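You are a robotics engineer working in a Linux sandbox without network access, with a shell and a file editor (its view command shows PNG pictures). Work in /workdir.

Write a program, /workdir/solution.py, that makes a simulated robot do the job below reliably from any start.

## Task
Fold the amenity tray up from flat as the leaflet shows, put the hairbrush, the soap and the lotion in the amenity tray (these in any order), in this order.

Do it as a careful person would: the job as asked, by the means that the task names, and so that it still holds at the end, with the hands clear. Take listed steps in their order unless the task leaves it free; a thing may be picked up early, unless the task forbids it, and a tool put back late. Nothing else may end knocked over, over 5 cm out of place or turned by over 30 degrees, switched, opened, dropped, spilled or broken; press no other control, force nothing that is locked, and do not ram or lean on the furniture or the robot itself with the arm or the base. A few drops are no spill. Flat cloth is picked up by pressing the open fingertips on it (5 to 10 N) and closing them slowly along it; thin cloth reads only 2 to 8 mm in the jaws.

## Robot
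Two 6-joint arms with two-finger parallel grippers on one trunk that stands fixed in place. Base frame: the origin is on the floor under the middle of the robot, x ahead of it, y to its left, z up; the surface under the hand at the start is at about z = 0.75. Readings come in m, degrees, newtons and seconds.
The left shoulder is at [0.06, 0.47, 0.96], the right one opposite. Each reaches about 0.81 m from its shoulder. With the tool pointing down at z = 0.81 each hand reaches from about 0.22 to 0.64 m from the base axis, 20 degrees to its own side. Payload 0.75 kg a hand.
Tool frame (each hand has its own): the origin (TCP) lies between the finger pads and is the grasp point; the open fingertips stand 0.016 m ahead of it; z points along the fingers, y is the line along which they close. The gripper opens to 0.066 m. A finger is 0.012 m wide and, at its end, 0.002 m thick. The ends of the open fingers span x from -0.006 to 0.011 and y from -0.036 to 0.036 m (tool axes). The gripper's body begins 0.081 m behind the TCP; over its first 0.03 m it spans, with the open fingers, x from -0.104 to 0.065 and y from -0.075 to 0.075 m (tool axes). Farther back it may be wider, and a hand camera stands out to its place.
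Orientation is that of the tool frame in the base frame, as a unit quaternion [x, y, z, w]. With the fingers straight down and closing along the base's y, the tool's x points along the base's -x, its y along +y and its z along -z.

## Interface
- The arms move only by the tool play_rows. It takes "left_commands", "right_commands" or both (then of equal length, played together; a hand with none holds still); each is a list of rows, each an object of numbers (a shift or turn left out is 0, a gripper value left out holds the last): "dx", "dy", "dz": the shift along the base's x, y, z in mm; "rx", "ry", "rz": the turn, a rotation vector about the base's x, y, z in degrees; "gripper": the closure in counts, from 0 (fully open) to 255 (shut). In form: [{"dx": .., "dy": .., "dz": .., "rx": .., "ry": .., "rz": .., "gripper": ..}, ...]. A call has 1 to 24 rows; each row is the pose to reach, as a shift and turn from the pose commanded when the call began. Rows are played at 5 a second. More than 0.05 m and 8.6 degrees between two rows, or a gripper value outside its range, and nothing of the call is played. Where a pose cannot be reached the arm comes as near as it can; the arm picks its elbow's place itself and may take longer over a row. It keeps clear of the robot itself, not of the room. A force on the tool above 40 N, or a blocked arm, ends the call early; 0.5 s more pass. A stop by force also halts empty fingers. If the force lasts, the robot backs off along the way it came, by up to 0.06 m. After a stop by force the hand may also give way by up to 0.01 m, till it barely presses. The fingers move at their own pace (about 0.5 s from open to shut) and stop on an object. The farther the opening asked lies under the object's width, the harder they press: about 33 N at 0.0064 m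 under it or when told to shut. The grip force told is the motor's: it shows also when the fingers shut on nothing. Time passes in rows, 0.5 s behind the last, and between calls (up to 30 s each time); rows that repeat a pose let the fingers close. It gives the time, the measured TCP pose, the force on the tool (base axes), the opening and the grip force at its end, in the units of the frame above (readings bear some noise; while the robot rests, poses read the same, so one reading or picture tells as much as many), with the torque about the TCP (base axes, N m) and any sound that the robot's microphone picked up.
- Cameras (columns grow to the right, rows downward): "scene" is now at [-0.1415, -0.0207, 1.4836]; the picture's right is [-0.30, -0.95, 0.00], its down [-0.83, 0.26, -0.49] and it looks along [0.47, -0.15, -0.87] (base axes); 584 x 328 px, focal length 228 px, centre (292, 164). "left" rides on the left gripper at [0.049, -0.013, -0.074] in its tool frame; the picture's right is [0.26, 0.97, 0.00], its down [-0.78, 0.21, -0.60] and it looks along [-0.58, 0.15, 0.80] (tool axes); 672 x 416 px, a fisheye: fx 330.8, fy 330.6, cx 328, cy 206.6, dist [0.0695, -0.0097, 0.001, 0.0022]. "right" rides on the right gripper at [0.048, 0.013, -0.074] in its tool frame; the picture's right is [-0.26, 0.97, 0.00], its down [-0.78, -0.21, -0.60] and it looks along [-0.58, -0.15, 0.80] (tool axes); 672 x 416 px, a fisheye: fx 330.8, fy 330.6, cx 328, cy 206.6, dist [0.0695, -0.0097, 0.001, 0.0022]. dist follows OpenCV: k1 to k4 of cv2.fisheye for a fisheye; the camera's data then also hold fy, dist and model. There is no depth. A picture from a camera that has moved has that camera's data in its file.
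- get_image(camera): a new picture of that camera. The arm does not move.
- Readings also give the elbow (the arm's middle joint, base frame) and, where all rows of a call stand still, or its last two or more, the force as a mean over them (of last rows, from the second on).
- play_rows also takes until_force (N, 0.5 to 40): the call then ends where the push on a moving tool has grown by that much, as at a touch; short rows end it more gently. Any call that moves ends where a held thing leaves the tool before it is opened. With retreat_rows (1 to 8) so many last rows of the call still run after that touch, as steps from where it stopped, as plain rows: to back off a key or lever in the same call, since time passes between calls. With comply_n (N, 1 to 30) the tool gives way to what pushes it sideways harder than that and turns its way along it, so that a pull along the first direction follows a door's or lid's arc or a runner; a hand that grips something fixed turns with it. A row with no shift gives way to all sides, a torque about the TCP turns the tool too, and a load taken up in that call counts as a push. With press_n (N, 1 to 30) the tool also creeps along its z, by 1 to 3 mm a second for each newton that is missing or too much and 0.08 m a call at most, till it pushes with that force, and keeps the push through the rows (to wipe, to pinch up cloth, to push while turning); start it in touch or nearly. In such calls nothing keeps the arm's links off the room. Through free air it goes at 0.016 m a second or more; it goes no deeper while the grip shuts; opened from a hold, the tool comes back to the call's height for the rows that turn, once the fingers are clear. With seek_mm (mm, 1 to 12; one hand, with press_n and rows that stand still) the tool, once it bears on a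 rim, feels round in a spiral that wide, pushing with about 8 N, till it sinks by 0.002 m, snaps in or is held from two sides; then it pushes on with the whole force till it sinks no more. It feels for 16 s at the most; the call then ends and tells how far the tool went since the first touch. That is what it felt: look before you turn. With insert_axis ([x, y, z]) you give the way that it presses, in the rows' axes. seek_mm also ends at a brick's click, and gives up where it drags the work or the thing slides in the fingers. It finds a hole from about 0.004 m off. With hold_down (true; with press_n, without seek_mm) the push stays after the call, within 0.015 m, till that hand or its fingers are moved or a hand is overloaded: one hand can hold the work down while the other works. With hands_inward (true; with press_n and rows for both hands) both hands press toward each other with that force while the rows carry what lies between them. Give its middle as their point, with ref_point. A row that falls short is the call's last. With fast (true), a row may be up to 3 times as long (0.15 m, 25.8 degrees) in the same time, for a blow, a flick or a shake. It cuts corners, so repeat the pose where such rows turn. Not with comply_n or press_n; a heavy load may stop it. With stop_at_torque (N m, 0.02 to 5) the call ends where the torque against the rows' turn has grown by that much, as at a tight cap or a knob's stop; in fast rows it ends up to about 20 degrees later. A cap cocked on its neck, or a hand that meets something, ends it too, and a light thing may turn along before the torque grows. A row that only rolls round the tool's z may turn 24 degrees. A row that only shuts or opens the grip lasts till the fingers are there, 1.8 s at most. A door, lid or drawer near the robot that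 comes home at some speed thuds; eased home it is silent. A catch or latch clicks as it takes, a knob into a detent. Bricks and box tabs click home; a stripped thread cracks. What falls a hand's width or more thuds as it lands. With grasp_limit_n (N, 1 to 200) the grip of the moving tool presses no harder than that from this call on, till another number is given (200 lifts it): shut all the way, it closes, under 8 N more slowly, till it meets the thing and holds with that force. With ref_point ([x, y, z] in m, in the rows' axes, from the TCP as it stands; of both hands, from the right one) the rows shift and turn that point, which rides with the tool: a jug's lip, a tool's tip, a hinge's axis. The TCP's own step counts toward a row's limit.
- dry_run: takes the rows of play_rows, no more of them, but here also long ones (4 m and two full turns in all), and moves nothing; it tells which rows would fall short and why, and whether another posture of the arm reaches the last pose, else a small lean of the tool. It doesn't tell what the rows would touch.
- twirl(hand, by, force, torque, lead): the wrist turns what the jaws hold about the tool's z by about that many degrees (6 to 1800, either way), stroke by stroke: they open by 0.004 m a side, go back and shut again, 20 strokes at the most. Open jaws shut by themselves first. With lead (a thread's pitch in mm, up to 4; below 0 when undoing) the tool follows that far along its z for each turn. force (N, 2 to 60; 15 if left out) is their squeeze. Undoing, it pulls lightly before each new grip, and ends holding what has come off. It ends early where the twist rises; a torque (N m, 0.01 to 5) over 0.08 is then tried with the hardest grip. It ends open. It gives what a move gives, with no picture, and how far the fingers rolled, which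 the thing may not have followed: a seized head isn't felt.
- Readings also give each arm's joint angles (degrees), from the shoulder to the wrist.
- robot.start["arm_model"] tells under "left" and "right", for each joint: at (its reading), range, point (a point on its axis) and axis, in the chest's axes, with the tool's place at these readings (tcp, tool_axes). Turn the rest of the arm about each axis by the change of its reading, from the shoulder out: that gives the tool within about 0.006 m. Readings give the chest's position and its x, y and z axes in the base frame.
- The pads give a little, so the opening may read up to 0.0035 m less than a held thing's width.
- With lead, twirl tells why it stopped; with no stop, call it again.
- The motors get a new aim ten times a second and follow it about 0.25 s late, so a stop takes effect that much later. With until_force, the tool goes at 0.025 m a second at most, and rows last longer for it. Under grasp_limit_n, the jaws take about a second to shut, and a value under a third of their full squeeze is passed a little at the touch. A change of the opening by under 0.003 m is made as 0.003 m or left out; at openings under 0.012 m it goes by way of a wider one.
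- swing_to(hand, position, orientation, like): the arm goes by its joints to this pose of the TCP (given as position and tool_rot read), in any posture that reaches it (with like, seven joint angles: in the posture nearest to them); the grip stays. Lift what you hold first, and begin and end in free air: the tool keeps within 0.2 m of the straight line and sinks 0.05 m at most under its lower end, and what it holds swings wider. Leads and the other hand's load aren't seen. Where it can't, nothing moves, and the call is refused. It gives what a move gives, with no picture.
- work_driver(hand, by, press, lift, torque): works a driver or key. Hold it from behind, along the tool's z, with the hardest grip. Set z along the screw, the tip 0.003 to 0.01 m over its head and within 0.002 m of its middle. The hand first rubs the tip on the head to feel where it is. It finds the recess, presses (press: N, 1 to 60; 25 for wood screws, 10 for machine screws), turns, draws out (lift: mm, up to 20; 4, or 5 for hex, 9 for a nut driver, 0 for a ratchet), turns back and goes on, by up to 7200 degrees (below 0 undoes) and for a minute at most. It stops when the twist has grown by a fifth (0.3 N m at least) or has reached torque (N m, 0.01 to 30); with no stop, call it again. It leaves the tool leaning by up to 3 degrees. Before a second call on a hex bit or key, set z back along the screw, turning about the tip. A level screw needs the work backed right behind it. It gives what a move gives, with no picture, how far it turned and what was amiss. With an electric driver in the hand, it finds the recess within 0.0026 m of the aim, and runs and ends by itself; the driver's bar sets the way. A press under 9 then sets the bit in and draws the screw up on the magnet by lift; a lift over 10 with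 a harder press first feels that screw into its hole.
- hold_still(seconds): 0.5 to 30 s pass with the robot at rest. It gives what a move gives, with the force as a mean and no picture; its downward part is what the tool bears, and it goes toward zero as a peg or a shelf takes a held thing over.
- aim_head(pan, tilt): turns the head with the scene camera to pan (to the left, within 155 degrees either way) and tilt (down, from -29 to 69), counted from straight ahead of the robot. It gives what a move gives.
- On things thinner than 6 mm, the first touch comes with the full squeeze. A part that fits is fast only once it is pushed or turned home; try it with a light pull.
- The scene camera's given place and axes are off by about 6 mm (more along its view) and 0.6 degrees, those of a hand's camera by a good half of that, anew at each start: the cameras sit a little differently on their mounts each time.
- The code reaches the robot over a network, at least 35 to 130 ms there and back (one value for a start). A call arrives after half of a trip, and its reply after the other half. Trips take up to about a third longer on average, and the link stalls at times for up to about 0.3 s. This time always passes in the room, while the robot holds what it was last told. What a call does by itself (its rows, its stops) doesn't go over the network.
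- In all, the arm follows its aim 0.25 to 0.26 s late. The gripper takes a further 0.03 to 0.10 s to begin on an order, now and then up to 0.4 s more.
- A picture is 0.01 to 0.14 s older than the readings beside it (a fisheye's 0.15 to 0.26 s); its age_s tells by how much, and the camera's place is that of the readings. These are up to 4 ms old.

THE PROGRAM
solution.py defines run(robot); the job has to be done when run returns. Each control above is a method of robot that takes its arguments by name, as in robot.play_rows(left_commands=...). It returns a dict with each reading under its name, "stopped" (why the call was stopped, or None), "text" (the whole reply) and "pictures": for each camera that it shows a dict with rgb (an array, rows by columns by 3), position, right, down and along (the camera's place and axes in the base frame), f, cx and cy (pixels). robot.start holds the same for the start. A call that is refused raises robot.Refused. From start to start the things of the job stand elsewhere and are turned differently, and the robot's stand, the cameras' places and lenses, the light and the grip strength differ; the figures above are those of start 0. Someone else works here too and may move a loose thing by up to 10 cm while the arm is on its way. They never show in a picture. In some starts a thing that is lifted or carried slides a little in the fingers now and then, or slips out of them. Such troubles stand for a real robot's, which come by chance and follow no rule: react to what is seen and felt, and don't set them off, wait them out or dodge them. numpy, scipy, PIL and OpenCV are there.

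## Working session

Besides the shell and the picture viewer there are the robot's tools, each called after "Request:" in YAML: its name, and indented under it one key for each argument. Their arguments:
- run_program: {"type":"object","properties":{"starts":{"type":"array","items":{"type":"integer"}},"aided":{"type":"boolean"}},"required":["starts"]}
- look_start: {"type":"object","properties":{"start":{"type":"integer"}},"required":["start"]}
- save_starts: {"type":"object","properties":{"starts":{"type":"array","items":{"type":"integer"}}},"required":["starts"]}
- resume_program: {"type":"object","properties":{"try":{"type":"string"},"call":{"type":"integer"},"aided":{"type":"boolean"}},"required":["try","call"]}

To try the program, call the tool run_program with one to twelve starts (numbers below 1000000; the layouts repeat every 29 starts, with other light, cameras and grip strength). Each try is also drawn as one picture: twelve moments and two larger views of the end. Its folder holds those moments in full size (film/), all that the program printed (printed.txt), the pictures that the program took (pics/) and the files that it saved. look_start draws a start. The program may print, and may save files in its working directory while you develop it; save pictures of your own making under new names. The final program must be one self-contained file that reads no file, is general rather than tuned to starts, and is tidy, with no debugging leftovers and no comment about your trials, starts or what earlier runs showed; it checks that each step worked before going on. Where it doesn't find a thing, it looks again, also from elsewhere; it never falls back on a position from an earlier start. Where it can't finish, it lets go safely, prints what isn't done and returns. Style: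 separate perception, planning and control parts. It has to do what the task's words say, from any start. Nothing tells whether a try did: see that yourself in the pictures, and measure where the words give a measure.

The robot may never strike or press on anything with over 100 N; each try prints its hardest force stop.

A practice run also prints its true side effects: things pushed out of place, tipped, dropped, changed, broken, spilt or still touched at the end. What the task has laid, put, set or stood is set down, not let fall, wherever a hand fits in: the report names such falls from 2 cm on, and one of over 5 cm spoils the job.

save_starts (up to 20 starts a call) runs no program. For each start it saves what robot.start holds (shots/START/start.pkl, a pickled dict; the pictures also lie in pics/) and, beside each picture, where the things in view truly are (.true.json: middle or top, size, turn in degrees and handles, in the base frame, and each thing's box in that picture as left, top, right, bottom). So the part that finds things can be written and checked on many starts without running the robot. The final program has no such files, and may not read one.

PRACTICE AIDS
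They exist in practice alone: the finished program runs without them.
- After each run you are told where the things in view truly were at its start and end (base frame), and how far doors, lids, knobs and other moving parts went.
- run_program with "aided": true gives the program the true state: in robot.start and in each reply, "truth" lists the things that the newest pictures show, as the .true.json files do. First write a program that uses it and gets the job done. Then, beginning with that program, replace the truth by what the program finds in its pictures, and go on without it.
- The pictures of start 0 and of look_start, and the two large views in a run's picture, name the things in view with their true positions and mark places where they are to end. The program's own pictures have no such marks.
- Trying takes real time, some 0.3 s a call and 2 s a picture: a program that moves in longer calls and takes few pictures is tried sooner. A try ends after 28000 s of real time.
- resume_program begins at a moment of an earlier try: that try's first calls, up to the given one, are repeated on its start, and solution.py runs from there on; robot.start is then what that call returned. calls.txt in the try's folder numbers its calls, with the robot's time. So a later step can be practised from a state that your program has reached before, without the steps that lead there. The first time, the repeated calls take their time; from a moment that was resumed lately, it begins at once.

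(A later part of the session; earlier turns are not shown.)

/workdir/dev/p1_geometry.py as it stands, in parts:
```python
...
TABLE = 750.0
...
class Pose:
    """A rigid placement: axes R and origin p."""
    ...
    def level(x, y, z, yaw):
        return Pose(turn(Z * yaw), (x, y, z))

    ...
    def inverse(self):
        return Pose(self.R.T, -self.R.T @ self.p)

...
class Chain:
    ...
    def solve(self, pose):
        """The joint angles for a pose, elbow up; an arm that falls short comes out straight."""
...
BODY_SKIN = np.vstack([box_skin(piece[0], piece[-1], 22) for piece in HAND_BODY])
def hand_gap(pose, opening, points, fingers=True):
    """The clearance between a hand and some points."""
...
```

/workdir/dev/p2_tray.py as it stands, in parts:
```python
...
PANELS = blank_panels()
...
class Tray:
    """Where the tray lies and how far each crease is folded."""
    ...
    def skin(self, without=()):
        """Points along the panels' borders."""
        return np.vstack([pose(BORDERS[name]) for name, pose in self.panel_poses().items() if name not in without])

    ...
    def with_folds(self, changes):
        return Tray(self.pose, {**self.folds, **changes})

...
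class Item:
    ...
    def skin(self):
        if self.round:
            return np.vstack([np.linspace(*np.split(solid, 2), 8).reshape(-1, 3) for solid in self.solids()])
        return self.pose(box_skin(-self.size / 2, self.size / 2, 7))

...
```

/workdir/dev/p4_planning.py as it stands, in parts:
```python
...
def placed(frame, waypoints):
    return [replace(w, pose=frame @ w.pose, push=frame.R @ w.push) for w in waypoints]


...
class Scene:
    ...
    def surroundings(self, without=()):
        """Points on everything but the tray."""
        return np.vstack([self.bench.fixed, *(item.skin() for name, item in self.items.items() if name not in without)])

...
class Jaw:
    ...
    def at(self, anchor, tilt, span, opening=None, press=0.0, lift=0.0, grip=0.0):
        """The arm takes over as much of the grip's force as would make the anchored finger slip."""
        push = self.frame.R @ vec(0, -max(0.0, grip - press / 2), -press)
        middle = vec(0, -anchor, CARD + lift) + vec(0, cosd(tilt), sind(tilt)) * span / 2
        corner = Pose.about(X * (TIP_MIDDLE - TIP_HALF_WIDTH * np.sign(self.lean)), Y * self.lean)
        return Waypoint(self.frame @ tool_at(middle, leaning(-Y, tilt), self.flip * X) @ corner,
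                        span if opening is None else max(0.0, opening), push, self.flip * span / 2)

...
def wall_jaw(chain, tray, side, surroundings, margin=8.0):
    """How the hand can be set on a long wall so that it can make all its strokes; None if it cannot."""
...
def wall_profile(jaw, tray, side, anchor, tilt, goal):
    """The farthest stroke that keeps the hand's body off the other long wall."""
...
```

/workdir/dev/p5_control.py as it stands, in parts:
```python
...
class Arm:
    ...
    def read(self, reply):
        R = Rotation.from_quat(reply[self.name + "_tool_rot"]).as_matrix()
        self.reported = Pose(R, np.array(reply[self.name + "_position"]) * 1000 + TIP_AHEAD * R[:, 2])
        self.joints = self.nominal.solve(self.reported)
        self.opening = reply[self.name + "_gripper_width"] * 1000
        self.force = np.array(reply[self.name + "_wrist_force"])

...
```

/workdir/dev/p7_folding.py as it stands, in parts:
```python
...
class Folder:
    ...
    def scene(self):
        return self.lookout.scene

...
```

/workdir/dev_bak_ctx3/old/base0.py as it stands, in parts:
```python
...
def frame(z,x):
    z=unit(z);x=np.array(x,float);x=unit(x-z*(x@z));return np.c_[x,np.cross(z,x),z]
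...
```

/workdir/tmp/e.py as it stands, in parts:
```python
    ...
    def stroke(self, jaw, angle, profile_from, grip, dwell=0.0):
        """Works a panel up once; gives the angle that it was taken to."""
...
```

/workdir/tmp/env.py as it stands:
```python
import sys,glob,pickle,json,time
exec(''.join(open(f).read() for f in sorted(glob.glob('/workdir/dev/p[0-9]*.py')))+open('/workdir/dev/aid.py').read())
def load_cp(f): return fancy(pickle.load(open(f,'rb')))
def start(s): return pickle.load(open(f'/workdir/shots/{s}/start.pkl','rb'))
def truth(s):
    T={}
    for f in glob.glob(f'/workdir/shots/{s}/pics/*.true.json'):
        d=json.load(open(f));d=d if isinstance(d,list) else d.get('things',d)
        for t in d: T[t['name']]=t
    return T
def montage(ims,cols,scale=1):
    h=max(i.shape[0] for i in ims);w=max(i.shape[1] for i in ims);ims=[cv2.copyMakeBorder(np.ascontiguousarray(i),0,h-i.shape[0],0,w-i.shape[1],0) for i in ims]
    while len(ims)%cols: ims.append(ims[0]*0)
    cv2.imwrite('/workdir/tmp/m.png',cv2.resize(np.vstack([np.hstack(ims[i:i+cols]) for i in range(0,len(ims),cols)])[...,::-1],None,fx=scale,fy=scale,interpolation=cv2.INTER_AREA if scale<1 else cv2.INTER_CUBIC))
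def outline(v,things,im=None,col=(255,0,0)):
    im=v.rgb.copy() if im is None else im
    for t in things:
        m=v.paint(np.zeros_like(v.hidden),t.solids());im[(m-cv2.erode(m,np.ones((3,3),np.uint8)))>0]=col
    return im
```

```bash
cd /workdir; cat dev/prim.py
```

```text
def TT(tray): return true_tray(TRUTH,tray.pose)
class Jaw:
    """section across a crease; finger A is anchored, B works"""
    def __init__(s,arm,T,h,out,xd,lean=0):
        s.arm,s.T,s.h,s.out,s.xd,s.lean=arm,T,h,out,xd,lean;s.N=0
    def pose(s,dA,phi,w,hh=0):
        d=s.out*cosd(phi)+Z*sind(phi);z=s.out*sind(phi)-Z*cosd(phi)
        R=axes_from(z*cosd(s.lean)-s.xd*sind(s.lean),s.xd)
        return s.T@Pose(R,s.h-s.out*dA+Z*(3+hh)+d*w/2-R[:,0]*(3.2 if s.lean==0 else 8.1 if s.lean<0 else -1.7))
    def tips(s):
        a=s.arm;t=[s.T.inverse()(a.pose((3.2,k*a.opening/2,0)))-s.h for k in SIDES]
        return sorted([vec(p@s.out,p[2]) for p in t],key=lambda p:p[0])
def press_to(rig,J,wp,target=23):
    J.N=float(np.clip(J.N+np.clip(target-J.arm.force[2],-8,8),0,40))
def lever(rig,J,tray,key,r,th0,phi1,dA,fresh=True):
    L=J.arm;phi0=-3
    W=lambda dA,phi,w,cmd:Waypoint(J.pose(dA,phi,w),cmd,-J.N*Z)
    def rep(tag):
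        t=TT(tray);A,B=J.tips();say(f'  {tag} ang',*[t.folds[k] for k in key],'A',A,'B',B,f'w {L.opening:.1f} G',rig.reply['left_grasp_force'],f'N {J.N:.0f} F',J.T.R.T@L.force,J.T.step_to(t.pose)[[0,1,5]])
    if fresh:
        rig.travel(L,J.pose(dA,phi0,66,75),66);rig.move(L,J.pose(dA,phi0,66,8));rig.move(L,J.pose(dA,phi0,66),stride=3);snap(rig,'left')
    J.N=27;rig.move(L,W(dA,phi0,66,66),stride=10)
    reach=r*cosd(th0)-0.1*r*sind(th0);w=reach+dA
    rig.move(L,W(dA,phi0,w,w-4));J.N=36 if th0<5 else 28;rig.move(L,W(dA-2,phi0,w-2,w-9));rep('shut')
    dA=L.opening-reach;e=r*sind(th0-phi0)-dA*sind(phi0)
    def width(phi):
        rel=np.degrees(np.arcsin(np.clip((e+dA*sind(phi))/r,-1,1)));return r*cosd(rel)+dA*cosd(phi)-0.1*e
    last=phi0;cmd=L.opening-6.5
    for phi in [0,4]+list(np.linspace(4,phi1,int(phi1/11)+1)[1:]):
        J.N=(42 if phi<20 else 33) if th0<5 else 28;rig.move(L,*[W(dA,p,width(p),cmd if th0<5 else width(phi)-6) for p in np.linspace(last,phi,max(2,int((phi-last)/2.5)+1))[1:]]);last=phi;rep(f'phi {phi:.0f}')
    w=width(phi1);rig.move(L,W(dA,phi1,w+2,w+3),stride=30);J.N=5;rig.move(L,W(dA,phi1,w+6,w+6),W(dA,phi1,66,66))
    J.N=0;dA=15;rig.move(L,Waypoint(L.aim.pose.shifted(Z*3)),Waypoint(J.pose(dA,phi0,66,3)),W(dA,phi0,66,66));rep('back');return dA
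def stand(rig,J,tray,key,dA,over):
    L=J.arm;W=lambda dA,phi,w,cmd,hh=0:Waypoint(J.pose(dA,phi,w,hh),cmd,-J.N*Z)
    def rep(tag):
        t=TT(tray);A,B=J.tips();say(f'  {tag} ang',t.folds[key],'A',A,'B',B,f'w {L.opening:.1f} G',rig.reply['left_grasp_force'],f'N {J.N:.0f} F',J.T.R.T@L.force,'M',J.T.R.T@np.array(rig.reply['left_moment'])*100,J.T.step_to(t.pose)[[0,1,5]],t.tilt)
    dA=10;J.N=22;rig.move(L,W(dA,0,66,66),stride=6)
    for ws in((56,48,42),(38,34,30),(26,22,18),(14,10)):
        rig.move(L,*[W(dA,0,w,w-3) for w in ws]);rep(f'close {ws[-1]}')
    J.N=0;rig.move(L,W(5,0,10,10,2),W(5,0,10,10,8));rig.move(L,*[W(1.5,0,3,0,8)]*3);rep('pinch')
    P=J.pose(1.5,0,3,8);ax=J.T.R@np.cross(J.out,Z);c=J.T(J.h+Z*1.5)
    for a in over:
        rig.move(L,Waypoint(Pose.about(c,ax*a)@P,0,-3*Z),stride=4);rep(f'over {a}')
    rig.grip(L,30);rep('open');rig.move(L,Waypoint(P.shifted(Z*70)));snap(rig,'left');status(rig,tray,'off')
def contact_w(dA,phi,th,r=48.2):
    d=vec(cosd(phi),sind(phi));n=vec(-sind(phi),cosd(phi))
    q=np.linspace(0,r,200)[:,None]*vec(cosd(th),sind(th))+1.5*vec(sind(th),-cosd(th))+vec(dA,-1.5)
    h=q@n;ok=h>=min(0,h.max());return (q@d-0.1*h)[ok].max()
def stroke(rig,J,tray,key,dA,path,N=22,r=48.2,sq=lambda th:3+th/50,fresh=True,chunk=5):
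    """path: list of (theta,phi)"""
    L=J.arm;W=lambda phi,w,cmd,hh=0:Waypoint(J.pose(dA,phi,w,hh),cmd,-J.N*Z)
    def rep(tag):
        t=TT(tray);A,B=J.tips();say(f'  {tag} ang',*[t.folds[k] for k in key],'A',A,'B',B,f'w {L.opening:.1f} G',rig.reply['left_grasp_force'],f'F',J.T.R.T@L.force,J.T.step_to(t.pose)[[0,1,5]],t.tilt)
    phi0=path[0][1];J.N=0
    if fresh: rig.travel(L,J.pose(dA,phi0,66,75),66);snap(rig,'left')
    rig.move(L,W(phi0,66,66,8));rig.move(L,W(phi0,66,66),stride=3);J.N=N;rig.move(L,W(phi0,66,66),stride=8);rep('down')
    pts=[]
    for (a,p),(b,q) in zip(path,path[1:]):
        n=int(max(abs(b-a)/5,abs(q-p)/3))+1;pts+=[(a+(b-a)*k/n,p+(q-p)*k/n) for k in range(1,n+1)]
    w=contact_w(dA,phi0,path[0][0],r);rig.move(L,W(phi0,w,w-sq(0)));rep('shut')
    for i in range(0,len(pts),chunk):
        rig.move(L,*[W(p,w,max(0,w-sq(a))) for a,p in pts[i:i+chunk] for w in [contact_w(dA,p,a,r)]]);a,p=pts[i:i+chunk][-1];rep(f'th {a:.0f} phi {p:.0f} w {contact_w(dA,p,a,r):.1f}')
    w0=L.opening;rig.move(L,*[W(p,w,w+2) for w in np.linspace(w0,64,9)[1:]]);rep('open')
    J.N=0;rig.move(L,W(p,66,66,3),W(phi0,66,66,3));rep('back')
def first(rig,J,tray,key,path,r=48.2,fresh=True,chunk=6):
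    L=J.arm;dA=15;W=lambda phi,w,cmd,hh=0:Waypoint(J.pose(dA,phi,w,hh),cmd,-J.N*Z)
    def rep(tag):
        t=TT(tray);A,B=J.tips();say(f'  {tag} ang',*[t.folds[k] for k in key],'A',A,'B',B,f'w {L.opening:.1f} G',rig.reply['left_grasp_force'],f'N {J.N:.0f} F',J.T.R.T@L.force,J.T.step_to(t.pose)[[0,1,5]],t.tilt)
    phi0=-3;J.N=0
    if fresh: rig.travel(L,J.pose(dA,phi0,66,75),66);snap(rig,'left')
    rig.move(L,W(phi0,66,66,8));rig.move(L,W(phi0,66,66),stride=3);J.N=27;rig.move(L,W(phi0,66,66),stride=10)
    w=r+dA;rig.move(L,W(phi0,w,w-4));J.N=36;dA-=2;rig.move(L,W(phi0,w-2,w-9));rep('shut')
    dA=L.opening-r+0.7;cmd=L.opening-6.5;rows=[]
    pts=[]
    for (a,p),(b,q) in zip(path,path[1:]):
        n=int(max(abs(b-a)/5,abs(q-p)/2.5))+1;pts+=[(a+(b-a)*k/n,p+(q-p)*k/n) for k in range(1,n+1)]
    for i in range(0,len(pts),chunk):
        rows=[]
        for a,p in pts[i:i+chunk]:
            J.N=np.interp(p,[-3,0,14,26],[38,41,41,22]);w=contact_w(dA,p,a,r)-0.7;rows.append(W(p,w,max(0,min(cmd,w-3.5))))
        rig.move(L,*rows);rep(f'th {a:.0f} phi {p:.0f} w {w:.1f}')
    J.N=16;w0=L.opening;rig.move(L,*[W(p,w,w+2) for w in np.linspace(w0,64,7)[1:]]);rep('open')
    J.N=0;rig.move(L,W(p,66,66,3),W(0,66,66,3));rep('back')
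def fold(rig,J,tray,key,th0,r=48.2,top=134,phimax=46,fresh=False,chunk=6):
    L=J.arm;dA=min(40,63.5-r*cosd(th0)-1.5*sind(th0));W=lambda phi,w,cmd,hh=0:Waypoint(J.pose(dA,phi,w,hh),cmd,-J.N*Z)
    def rep(tag):
        t=TT(tray);A,B=J.tips();say(f'  {tag} ang',*[t.folds[k] for k in key],'A',A,'B',B,f'w {L.opening:.1f} G',rig.reply['left_grasp_force'],f'N {J.N:.0f} F',J.T.R.T@L.force,J.T.step_to(t.pose)[[0,1,5]],t.tilt)
    flat=th0<6;phi0=-3 if th0<25 else 0;J.N=0
    if fresh: rig.travel(L,J.pose(dA,phi0,66,75),66);snap(rig,'left')
    rig.move(L,W(phi0,66,66,8));rig.move(L,W(phi0,66,66),stride=3);J.N=27 if th0<30 else 20;rig.move(L,W(phi0,66,66),stride=10)
    w=contact_w(dA,phi0,th0,r)
    if flat:
        rig.move(L,W(phi0,w,w-4));J.N=36;dA-=2;rig.move(L,W(phi0,w-2,w-9));dA=L.opening-r+0.7;cmd=L.opening-6.5
    else: rig.move(L,W(phi0,w,w-3.5));cmd=99
    rep('shut');e=r*sind(th0-phi0)-dA*sind(phi0);pts=[];p=phi0;a=th0
    while a-p<38 and p<phimax:
        p+=2.5;a=p+np.degrees(np.arcsin((e+dA*sind(p))/r));pts.append((a,p))
    if a-p>=36:
        pe=float(np.interp(dA,[18,36],[42,33]));a1=min(top,pe+84+max(0,dA-18)*1.0);n=int((a1-a)/4)+1
        pts+=[(b,min(pe,max(p,b-42)) if pe>p else p) for b in np.linspace(a,a1,n+1)[1:]]
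    for i in range(0,len(pts),chunk):
        rows=[]
        for a,p in pts[i:i+chunk]:
            J.N=np.interp(p,[-3,0,14,30],[38,41,41,24]) if flat else np.interp(a-th0,[0,30],[27 if th0<30 else 20,21]);w=contact_w(dA,p,a,r)-0.5;rows.append(W(p,w,max(0,min(cmd,w-3.5-max(0,a-110)/10))))
        rig.move(L,*rows);rep(f'th {a:.0f} phi {p:.0f} w {w:.1f}')
    w0=L.opening;J.N=14;rig.move(L,W(p,w0+1,w0+1),stride=30);J.N=0;rig.move(L,W(p,w0+4,w0+4,1),*[W(p,w,w,2) for w in np.linspace(w0+4,66,int((66-w0)/8)+2)[1:]]);rep('open')
    rig.move(L,W(0,66,66,3));rep('back')
def hold(rig,T,x,lean=35,N=20):
    R=rig.right;P=lambda h:tool(T,vec(x,0,3+h),leanz((-X,lean)),-X,at=(8.1,0,0))
    rig.travel(R,P(110),0);rig.move(R,P(10));rig.move(R,P(0),stride=4);rig.move(R,Waypoint(P(0),0,-N*Z),stride=8)
def ear(rig,tray,side,wall,top=135,rho=32):
    L=rig.left;T=TT(tray).pose
    h=vec(95,side*(59+26*cosd(wall)),22)
    P=lambda a,up=0:tool(T,h+rho*(X*cosd(a)-side*Y*sind(a))+Z*up,-Z,-X)
    rig.travel(L,P(-45,70),0);rig.move(L,P(-45))
    for a0,a1 in((-45,45),(45,top-21)):
        rig.move(L,*[P(a) for a in np.linspace(a0,a1,9)[1:]]);status(rig,tray,f'ear {a1}',L)
    rig.move(L,P(top-45),P(top-80),P(top-80,60));status(rig,tray,'done',L)
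def rollpose(T,x,z,psi,w,y=0,xd=Y):
    return tool(T,vec(x+w/2*cosd(psi),y,z-w/2*sind(psi)),leanz((X,psi)),xd)
def ear(rig,tray,side,wall=82,top=140,s=28,r=22,flip=1):
    L=rig.left;T=TT(tray).pose
    def P(a,up=0,wl=wall):
        u=vec(0,side*cosd(wl),sind(wl));n=vec(0,-side*sind(wl),cosd(wl));e=X*cosd(a)+n*sind(a)
        return tool(T,vec(95,side*59,1.5)+u*(r+up)+e*s,-u,e*flip)
    rig.travel(L,P(0,70),66);rig.move(L,P(0));rig.move(L,Waypoint(P(0),0),Waypoint(P(0),0),Waypoint(P(0),0));status(rig,tray,"pinch",L)
    for a0,a1 in((0,top),(top,95)):
        rig.move(L,*[P(a) for a in np.linspace(a0,a1,int(abs(a1-a0)/5.5)+2)[1:]]);status(rig,tray,f'ear {a1}',L)
        if a1==top: rig.take(rig.robot.hold_still(seconds=12))
    rig.grip(L,25);rig.move(L,P(95,60));status(rig,tray,'done',L)
def hold(rig,T,x,lean=35,N=20):
    R=rig.right;P=lambda h:tool(T,vec(x,0,3+h),leanz((-X,lean)),-X,at=(8.1,0,0))
    rig.travel(R,P(110),40);rig.move(R,P(10));rig.move(R,P(0),stride=4);rig.move(R,Waypoint(P(0),40,-N*Z),stride=8)
def hold(rig,T,x,lean=35,N=20):
    R=rig.right;P=lambda h:tool(T,vec(x,0,3+h),leanz((-X,lean)),-Y)
    rig.travel(R,P(110),0);rig.move(R,P(10));rig.move(R,P(0),stride=4);rig.move(R,Waypoint(P(0),0,-N*Z),stride=8)
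def overbend(rig,J,tray,key,th0,top=150,hold=20,r=48.2,fresh=True):
    L=J.arm;dA=min(40,63.5-r*cosd(th0)-1.5*sind(th0));W=lambda phi,w,cmd,hh=0:Waypoint(J.pose(dA,phi,w,hh),cmd,-J.N*Z)
    def rep(tag):
        t=TT(tray);A,B=J.tips();say(f'  {tag} ang',t.folds[key],t.folds['ear',1,key[1]],'A',A,'B',B,f'w {L.opening:.1f} G',rig.reply['left_grasp_force'],f'N {J.N:.0f} F',J.T.R.T@L.force,J.T.step_to(t.pose)[[0,1,5]],t.tilt)
    J.N=0
    if fresh: rig.travel(L,J.pose(dA,0,66,75),66);snap(rig,'left')
    rig.move(L,W(0,66,66,8));rig.move(L,W(0,66,66),stride=3);J.N=20;rig.move(L,W(0,66,66),stride=10)
    for a0,a1 in((th0,125),(125,138),(138,144),(144,top)):
        rows=[]
        for a in np.linspace(a0,a1,int((a1-a0)/3)+2)[1:]:
            p=np.interp(a,[th0,125,145],[0,36,42]);J.N=np.interp(a,[115,145],[20,33]);w=contact_w(dA,p,a,r)-0.5;rows.append(W(p,w,max(0,w-np.interp(a,[110,145],[3.5,9]))))
        rig.move(L,*rows);rep(f'th {a:.0f} phi {p:.0f} w {w:.1f}')
    rig.take(rig.robot.hold_still(seconds=hold));rep('held')
    w0=L.opening;J.N=14;rig.move(L,W(p,w0,w0),stride=30);J.N=8;rig.move(L,*[W(q,w,w+1) for a in np.linspace(135,85,8) for q in [np.interp(a,[85,135],[18,40])] for w in [contact_w(dA,q,a,r)+2]])
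    J.N=0;rig.move(L,W(15,66,66,3),W(0,66,66,3),W(0,66,66,75));rep('back')
def carry(rig,tray,side,goal,dyaw,lift=4,x=0,wall=90):
    L=rig.left;T=TT(tray).pose
    for sx in SIDES:
        G=lambda h:tool(Pose(),vec(x,side*59,26+h),-Z,sx*X)
        TS=[Pose.level(*(T.p+(goal-T.p)*min(1,2*s)),T.yaw+dyaw*s) for s in np.linspace(0,1,int(abs(dyaw)/5)+3)]
        js=[L.chain.solve(t@G(0))[5] for t in TS]
        if np.abs(js).max()<170 and np.abs(np.diff(js)).max()<30: break
    say('carry',sx,js[0],js[-1])
    rig.travel(L,T@G(70),40);rig.move(L,T@G(0));rig.grip(L,0);status(rig,tray,'pinch',L)
    n=len(TS)//4+1
    for i in range(0,len(TS),n):
        rig.move(L,*[t@G(lift) for t in TS[i:i+n]]);tray=Tray(TS[i:i+n][-1]);status(rig,tray,'turn',L)
    rig.move(L,TS[-1]@G(0));rig.grip(L,30);rig.move(L,TS[-1]@G(80));snap(rig,'left');status(rig,tray,'up',L)
    return tray
def end_all(rig,tray):
    L,R=rig.left,rig.right;T=TT(tray).pose
    rig.travel(L,tool(T,vec(130,0,130),-Z,-X),40)
    hold(rig,T,-45);status(rig,tray,'held',R)
    for side in SIDES: ear(rig,tray,side,flip=-side,wall=89,top=146)
    checkpoint(rig,tray=tray)
def flap_point(o,t,i,s):
    d=lambda a:vec(cosd(a),0,sind(a));a=o+t+i;n=vec(sind(a),0,-cosd(a))
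    return vec(98.3,0,1.5)+48*d(o)+6.9*d(o+t)+s*d(a)+1.5*n,n
ROLL=[(10,0,50,17,45,0,1.5),(25,0,42,14,45,0,1.5),(45,0,38,13,45,0,1.5),(65,0,37,12,42,4,1.5),(80,0,36,12,38,12,1.5),(90,0,38,12,34,20,2),(90,15,52,12,30,26,5),(90,30,52,12,28,26,5),(90,45,52,13,26,27,5),(90,60,52,14,25,27,5),(90,75,52,16,23,26,4),(90,90,58,21,18,24,4),(90,90,70,27,11,21,3),(90,90,80,33,5,16,3),(90,90,90,38,0,10,3)]
def roll_way(T,o,t,i,s,psi,w,f):
    P,n=flap_point(o,t,i,s);lead=np.interp(o+t+i,[160,200],[2,0]);P=P+lead*vec(cosd(psi),0,-sind(psi))
    return Waypoint(rollpose(T,P[0],P[2],psi,w),w,T.R@(-n*f*(1,1,1) if o+t+i<200 else vec(0,0,-f)))
def iron(rig,tray,secs=8):
    L=rig.left;T=TT(tray).pose
    rig.travel(L,rollpose(T,215,80,45,0),0)
    rig.move(L,rollpose(T,215,6,45,0),rollpose(T,185,6,45,0))
    for x,z,fx,fz in [(165,24,0,0),(154,37,-1,0),(140,59,-1,0),(122,70,-2,0),(102,68,-2,-1),(86,58,-3,-4),(77,49,-3,-10),(73,44,-5,-18),(70,38,-6,-24)]:
        rig.move(L,Waypoint(rollpose(T,x,z,45,0),0,T.R@vec(fx,0,fz)),stride=7)
        if x<110: status(rig,tray,str((x,z)),L)
    rig.take(rig.robot.hold_still(seconds=secs))
    rig.move(L,rollpose(T,72,45,45,0),rollpose(T,90,75,45,0),rollpose(T,115,100,45,0),stride=12);status(rig,tray,'off',L)

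def flap(rig,tray,sq,N,phimax,lim,phi0=-2,phi1=-1,r=53.5):
    L=rig.left;T=TT(tray).pose;J=Jaw(L,T,X*146.3,X,Y);dA=10
    W=lambda phi,w,cmd,hh=0:Waypoint(J.pose(dA,phi,w,hh),cmd,-J.N*Z)
    def rep(tag):
        t=TT(tray);A,B=J.tips();s=(T.inverse()@t.pose).p[0];say(f'  {tag} ang',t.folds['outer',1],t.folds['top',1],t.folds['inner',1],'A',A-(s,0),'B',B-(s,0),f'w {L.opening:.1f} G',rig.reply['left_grasp_force'],f'N {J.N:.0f} F',J.T.R.T@L.force,'slid',s)
    say('try',sq,N,phimax,lim)
    rig.travel(L,J.pose(dA,phi0,66,30),66);rig.move(L,W(phi0,66,66,8));rig.move(L,W(phi0,66,66),stride=3);J.N=20;rig.move(L,W(phi0,66,66),stride=10)
    w=r+dA-1;rig.move(L,W(phi0,w,w));J.N=N;rig.move(L,W(phi1,w,w),stride=8);rig.move(L,W(phi1,w-1,w-sq),grasp_limit_n=lim);rep('shut')
    dA=L.opening-r+0.7;cmd=w-sq;e=-dA*sind(phi1);pts=[];p=phi1
    while p<phimax:
        p+=2.5;a=p+np.degrees(np.arcsin((e+dA*sind(p))/r));pts.append((a,p))
    for i in range(0,len(pts),3):
        rows=[]
        for a,p in pts[i:i+3]:
            J.N=np.interp(p,[14,30],[N,24]);w=contact_w(dA,p,a,r)-0.5;rows.append(W(p,w,cmd))
        rig.move(L,*rows);rep(f'th {a:.0f} phi {p:.0f} w {w:.1f}')
    J.N=14;rig.move(L,W(p,L.opening+1,L.opening+1),stride=30,grasp_limit_n=200);J.N=0;rig.move(L,W(p,66,66,2),W(0,66,66,3),W(0,66,66,30));rep('off')

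def Apose(T,x,z,psi,w):
    return rollpose(T,x-w*cosd(psi),z+w*sind(psi),psi,w)
def pass1(rig,tray):
    L=rig.left;T=TT(tray).pose
    W=lambda x,z,psi,fx=0,fz=0,w=50:Waypoint(Apose(T,x,z,psi,w),w,T.R@vec(fx,0,fz))
    rig.travel(L,W(215,60,55).pose,50);rig.move(L,W(215,10,55));rig.move(L,W(212,2.5,55),stride=4);status(rig,tray,'down',L)
    rig.move(L,W(190,2.5,55),stride=6);status(rig,tray,'under',L)
    for a,r,psi in((12,88,55),(28,78,52),(45,71,48),(65,68,42),(88,68,36)):
        rig.move(L,W(98.3+r*cosd(a),1.5+r*sind(a),psi,-1.5*sind(a),1.5*cosd(a)),stride=7);status(rig,tray,f'a {a}',L)
    for a,r,f in((15,19,6),(35,19.5,7),(55,19.5,7),(75,19,7),(95,19,7)):
        rig.move(L,W(98.3-r*sind(a),49.5+r*cosd(a),32,-f*cosd(a),-f*sind(a)),stride=5);status(rig,tray,f't {a}',L)
    rig.take(rig.robot.hold_still(seconds=6))
    rig.move(L,W(86,64,32),W(105,72,35),W(135,66,40),W(160,55,40),stride=10);status(rig,tray,'off',L)
    rig.move(L,W(200,70,40),W(200,110,40));snap(rig,'left');status(rig,tray,'up',L)
def pass2(rig,tray):
    L=rig.left;T=TT(tray).pose
    W=lambda x,z,psi,w,sq=0,fx=0,fz=0:Waypoint(rollpose(T,x,z,psi,w),max(0,w-sq),T.R@vec(fx,0,fz))
    rig.travel(L,W(130,110,30,46).pose,46);rig.move(L,W(122,78,30,46))
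    for r in((84,72,30,48,0,-2,0),(57,57,28,49,0,-2,-2),(55,38,20,48,0,0,-3),(60,23,10,41,1,0,-3),(68,14,3,32,1.5,0,-1),(73,11.5,0,27,2,0,0),(75,11.5,0,25,5,0,1),(78,12,0,22,8,0,2),(83,12,0,17,9,0,2),(88,12,0,12,9,0,2)):
        rig.move(L,W(*r),stride=6);status(rig,tray,str(r)+str(rig.reply['left_grasp_force']),L)
    rig.grip(L,0);status(rig,tray,'shut',L);say(rig.reply['left_grasp_force']);checkpoint(rig,tray=tray)
    rig.grip(L,30);status(rig,tray,'open',L);rig.move(L,L.aim.pose.shifted(Z*80));snap(rig,'left');status(rig,tray,'up',L)
```

```bash
cd /workdir; ls runs/069_start0; wc runs/069_start0/log.txt; grep -n -i -E "stop|Setback" runs/069_start0/log.txt | cut -c1-220 | head -20
```

```text
calls.txt
film
film.png
log.txt
pics
printed.txt
solution.py
views.pkl
 104 1464 7350 runs/069_start0/log.txt
65:  #222 stopped in row 8 (left hand): the force on the tool passed its limit at 54 N (the readings are from after the stop); the commanded pose is now the measured one >> stopped in row 8 (left hand): the force on the 
72:  #240 stopped in row 7 (left hand): the force on the tool passed its limit at 54 N (the readings are from after the stop); the commanded pose is now the measured one >> stopped in row 7 (left hand): the force on the 
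79:  #258 stopped in row 10 (left hand): the force on the tool passed its limit at 54 N (the readings are from after the stop); the commanded pose is now the measured one >> stopped in row 10 (left hand): the force on th
86:  #276 stopped in row 7 (left hand): the force on the tool passed its limit at 59 N (the readings are from after the stop); the commanded pose is now the measured one >> stopped in row 7 (left hand): the force on the 
100:    if n[0]>11: raise Setback('enough')
102:<run_path>.Setback: enough
```

```bash
cd /workdir; sed -n 48,92p runs/069_start0/log.txt | cut -c1-200; cat tmp/pl.py | head -40
```

```text
  #187 tip -30,60,3 e -0,-0,0 F 1,-4,4 w 51.9/53 G 0 W 76,49 slid 2,-9 
  #188 tip -31,67,3 e -1,1,0 F 0,-4,-1 w 65.8/66 G 0 W 76,49 slid 1,-9 
#189 stroke at [-30.  59.] 0 from 40.8 to 129.3
#195 sight 0.000 err [0.1 0.8] -0.3 T [441.5 258.5 48.0] W 76,49 |  W 81,49 +(e -1,-3 o 0,0,0) -(e 2,2 o 0,0,0)
#198 confirm 0.000 err [-0.6  2.1] -0.3
  #200 tip -0,-61,5 e -0,-2,1 F 1,-3,16 w 59.8/59 G 0 W 76,49 slid 1,-1 
  #201 tip -0,-61,5 e -0,-2,1 F 1,-3,20 w 59.8/59 G 0 W 76,49 slid 1,-1 
  #202 tip -1,-50,13 e -1,0,0 F 2,-5,16 w 41.0/42 G 0 W 76,93 slid 1,-1 
  #203 tip -1,-42,10 e -1,-2,0 F 1,-7,13 w 19.3/19 G 4 W 76,120 slid -0,4 
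  #206 tip 0,-56,4 e 0,4,0 F -2,6,10 w 61.5/61 G 1 W 76,71 slid 1,18 
  #207 tip 1,-61,4 e 1,1,0 F -0,5,1 w 65.9/66 G 0 W 76,71 slid 2,16 
#208 stroke at [  0. -59.] 10 from 48.9 to 125.0
#214 sight 0.000 err [-1.   0.2] -0.1 T [428.6 271.8 47.2] W 76,71 |  W 80,75 +(e -1,-3 o 0,0,0) -(e 2,2 o 0,0,0)
#217 confirm 0.000 err [-1.   0.5] -0.2
  #219 tip -2,-44,4 e -2,0,0 F -1,1,18 w 48.9/49 G 0 W 76,71 slid 1,4 
  #220 tip -1,-44,4 e -2,-0,0 F -0,1,22 w 49.1/49 G 1 W 76,71 slid 1,4 
  #221 tip -2,-34,12 e -2,1,-0 F 1,1,17 w 33.0/34 G 1 W 76,114 slid 1,4 
  #222 stopped in row 8 (left hand): the force on the tool passed its limit at 54 N (the readings are from after the stop); the commanded pose is now the measured one >> stopped in row 8 (left hand): 
#225 stroke at [  0. -59.] 10 from 75.0 to 146.0
#232 sight 0.000 err [-0.8  1. ] -0.2 T [406.2 295.9 45.7] W 76,71 |  W 81,75 +(e -1,-4 o 0,0,0) -(e 2,1 o 0,0,0)
#235 confirm 0.000 err [-0.3  1.2] -0.2
  #237 tip -1,-44,4 e -2,0,1 F -1,-1,19 w 50.0/49 G 0 W 76,71 slid 1,4 
  #238 tip -1,-43,5 e -1,0,1 F -1,0,23 w 49.8/49 G 0 W 76,71 slid 1,4 
  #239 tip -1,-34,12 e -1,1,-0 F -1,2,18 w 32.9/33 G 1 W 76,116 slid 1,4 
  #240 stopped in row 7 (left hand): the force on the tool passed its limit at 54 N (the readings are from after the stop); the commanded pose is now the measured one >> stopped in row 7 (left hand): 
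#243 stroke at [  0. -59.] 10 from 75.0 to 152.0
#250 sight 0.000 err [-1.   0.4] -0.1 T [398.7 306.3 45.3] W 76,71 |  W 80,76 +(e -1,-3 o 0,0,0) -(e 2,1 o 0,0,0)
#253 confirm 0.000 err [-0.4  1.3] -0.3
  #255 tip 59,-43,4 e -1,0,1 F -0,-2,17 w 49.1/49 G 0 W 76,71 slid -0,3 
  #256 tip 59,-43,4 e -1,0,1 F -0,-3,23 w 49.1/49 G 0 W 76,71 slid -0,3 
  #257 tip 59,-35,11 e -1,1,-0 F -0,1,19 w 33.0/33 G 1 W 76,116 slid -0,3 
  #258 stopped in row 10 (left hand): the force on the tool passed its limit at 54 N (the readings are from after the stop); the commanded pose is now the measured one >> stopped in row 10 (left hand)
#261 stroke at [ 60. -59.] 0 from 76.0 to 158.0
#268 sight 0.000 err [-1.1  0.5] -0.2 T [392.2 314.4 47.6] W 76,73 |  W 81,77 +(e -1,-3 o 0,0,0) -(e 2,1 o 0,0,0)
#271 confirm 0.000 err [-1.6  1. ] -0.1
  #273 tip -1,-43,4 e -1,-0,0 F 1,-2,16 w 47.2/47 G 0 W 76,73 slid 1,4 
  #274 tip -1,-43,4 e -1,-0,0 F 1,-2,20 w 47.2/47 G 0 W 76,73 slid 1,4 
  #275 tip -1,-35,12 e -1,0,0 F 1,-1,16 w 33.3/32 G 0 W 76,114 slid 1,4 
  #276 stopped in row 7 (left hand): the force on the tool passed its limit at 59 N (the readings are from after the stop); the commanded pose is now the measured one >> stopped in row 7 (left hand): 
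#279 stroke at [  0. -59.] 10 from 77.4 to 164.0
#286 sight 0.000 err [-0.5  0.3] -0.0 T [387.8 320.8 47.2] W 76,73 |  W 80,78 +(e -1,-4 o 0,0,0) -(e 2,1 o 0,0,0)
Traceback (most recent call last):
  File "solution.py", line 1835, in run
    try: experiment(spy)
         ~~~~~~~~~~^^^^^
exec(open('/workdir/tmp/env.py').read())
def scene_of(s):
    st=start(s);T=truth(s);L,R=Arm('left',st),Arm('right',st)
    import os
    f=f'/workdir/runs/055_start{s}/views.pkl'
    tray=Tray(Pose.level(*np.array(T['amenity tray']['centre'][:2])*1000,TABLE,T['amenity tray']['yaw']))
    items=[it.at(Pose.level(*np.array(T[it.name]['centre'])*1000,T[it.name]['yaw'])) for it in ITEMS]
    p=st['pictures']['scene'];v=View(p,reported_camera(p));b=Bench(v,tray,items,0)
    x0=b.front if b.front>240 else 205
    lf=T.get('folding leaflet');lx,ly=(lf['centre'][0]*1000-96,lf['centre'][1]*1000+215) if lf else (x0+235,-10 if T['soap']['centre'][1]>-0.25 else -90)
    b.fixed=np.vstack([box_skin(vec(lx,ly-430,750),vec(lx+200,ly,1020),14),box_skin(vec(x0+400,130,750),vec(x0+560,460,880),14),box_corners([PLATFORM_FRONT],np.arange(-560,561,12),np.arange(TABLE,PLATFORM_TOP,12)),Bench.board_under(items)])
    return L,R,Scene(b,tray,items)
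f=lambda p:'(%.0f %.0f %.0f)'%(p.p[0],p.p[1],p.yaw)
if __name__=='__main__':
  for s in map(int,sys.argv[1:]):
    L,R,sc=scene_of(s);t0=time.time();txt=f'{s} x0 {sc.bench.front:.0f} {f(sc.tray.pose)}'
    try:
        st=[wall_jaw(L.chain,sc.tray,k,sc.surroundings()) for k in SIDES]
        if not all(st):
            pr,sh=plan_drag(L.chain,sc);txt+=f' drag {sh[:2]}';sc.tray=sc.tray.at(sc.tray.pose.shifted(sh))
        else: txt+=f' st {st}'
        sc.tray=sc.tray.with_folds({('wall',k):89 for k in SIDES})
        for end in (0,1):
            if end==0 and abs(wrap(sc.tray.pose.yaw-80))>90: sc.tray=sc.tray.reversed()
            H=holding_poses(sc.tray);g,path=plan_carry(L.chain,sc,work_poses(L.chain,R.chain,sc,H));sc.tray=sc.tray.at(path[-1]);h=plan_hold(R.chain,path[-1],H,sc.surroundings())[0].pose;hl=path[-1].inverse()@h
            txt+=f' | {f(path[-1])} n{len(path)} gx{g.pose.p[0]:.0f} H{len(H)} lean {np.degrees(np.arccos(-h.R[2,2])):.0f} at {hl.p[:2]} to {bearing(-hl.R[0,2],-hl.R[1,2]):.0f}'
            sc.tray=sc.tray.with_folds({**end_folds(1,90,90,90),('ear',1,1):90,('ear',1,-1):90}).reversed()
    except Setback as e: txt+=' FAIL '+str(e)
    print(txt,'%.0fs'%(time.time()-t0),flush=True)
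```

```bash
cd /workdir; cat > tmp/a.py <<'E'
exec(open('/workdir/tmp/env.py').read())
d=load_cp('runs/058_start0/cp83.pkl');rig,lk=d['rig'],d['lk'];L=rig.left
for pose,st,lean in (((428.6,271.8,47.2),0,10),((398.7,306.3,45.3),60,0)):
    tray=Tray(Pose.level(pose[0],pose[1],TABLE,pose[2])).with_folds({('wall',1):80,('wall',-1):75})
    jaw=wall_jaw(L.chain,tray,-1,lk.scene.surroundings());print(jaw.frame.p,jaw.lean,jaw.flip)
    prof=wall_profile(jaw,tray.at(Pose()),-1,40,0,146)
    other=tray.at(Pose()).with_folds({('wall',1):76}).skin(without=[n for n in PANELS if n!=('wall',1)])
    for (a,t),w in list(zip(prof,placed(tray.pose,jaw.stroke(40,prof,0))))[8:]:
        print('%.0f %.0f'%(a,t),L.chain.solve(w.pose),'w %.1f'%w.opening,'gap %.1f'%hand_gap(tray.pose.inverse()@w.pose,w.opening,other,False),'low %.0f'%(w.pose(BODY_SKIN)[:,2].min()-750))
E
python3 tmp/a.py; sed -n 220,226p runs/069_start0/calls.txt | cut -c1-300
```

```text
[  0. -59.   0.] 10 1
102 19 [ 22.9  30.7 108.5  30.1  31.5  36.6] w 37.3 gap 17.1 low 71
105 21 [ 22.4  30.  110.7  35.3  29.   30.9] w 36.0 gap 14.4 low 67
109 24 [ 21.9  29.4 112.7  41.5  26.8  24.1] w 35.0 gap 11.8 low 64
112 26 [ 21.4  28.9 114.7  48.8  25.   16.2] w 33.7 gap 10.0 low 60
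116 28 [ 20.9  28.6 116.6  57.1  23.7   7.2] w 32.1 gap 7.6 low 56
119 31 [ 20.4  28.3 118.4  66.4  23.   -2.7] w 30.4 gap 5.7 low 51
122 33 [ 19.9  28.2 120.2  76.1  22.9 -13.1] w 28.6 gap 4.1 low 47
126 36 [ 19.3  28.3 121.8  85.6  23.5 -23.5] w 26.6 gap 2.1 low 42
129 38 [ 18.8  28.5 123.4  94.4  24.8 -33.1] w 24.6 gap 0.3 low 38
132 38 [ 18.7  28.5 123.6  95.2  24.9 -34. ] w 22.5 gap 0.2 low 37
136 38 [ 18.6  28.5 123.7  95.4  25.  -34.3] w 20.5 gap 0.2 low 37
139 38 [ 18.6  28.6 123.8  95.7  25.  -34.7] w 18.4 gap 0.2 low 36
143 38 [ 18.6  28.6 124.   96.   25.  -35. ] w 16.2 gap 0.2 low 36
146 38 [ 18.5  28.6 124.1  96.3  25.1 -35.4] w 14.2 gap 0.2 low 35
[ 60. -59.   0.] 0 1
102 19 [ 16.4  26.7 115.6  21.4  23.6  35.8] w 37.3 gap 24.1 low 76
105 21 [ 15.7  26.2 117.6  28.4  21.1  28.4] w 36.0 gap 21.3 low 72
109 24 [ 15.   25.7 119.4  37.3  19.1  19.2] w 35.0 gap 18.5 low 68
112 26 [ 14.2  25.4 121.2  48.   17.6   7.9] w 33.7 gap 16.0 low 64
116 28 [ 13.5  25.2 122.9  60.5  16.9  -5. ] w 32.1 gap 13.5 low 60
119 31 [ 12.7  25.1 124.5  73.6  17.  -18.7] w 30.4 gap 11.2 low 56
122 33 [ 11.9  25.2 126.1  85.9  18.  -31.6] w 28.6 gap 9.1 low 51
126 36 [ 11.1  25.4 127.6  96.5  19.7 -42.9] w 26.6 gap 7.1 low 46
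129 38 [ 10.2  25.7 129.  105.1  22.1 -52.2] w 24.6 gap 5.2 low 42
132 40 [  9.4  26.2 130.3 111.8  24.9 -59.7] w 22.5 gap 3.5 low 37
136 42 [  8.7  26.7 131.2 115.9  27.3 -64.4] w 20.3 gap 2.4 low 33
139 42 [  8.6  26.8 131.3 116.1  27.4 -64.7] w 18.1 gap 2.4 low 32
143 42 [  8.6  26.9 131.4 116.2  27.5 -65. ] w 15.9 gap 2.4 low 32
146 42 [  8.5  26.9 131.5 116.4  27.6 -65.3] w 13.7 gap 2.4 low 31
220 470.9 s play_rows
221 474.4 s play_rows
222 476.5 s play_rows
223 477.3 s play_rows
224 480.7 s play_rows
225 482.1 s play_rows
226 482.9 s swing_to
```

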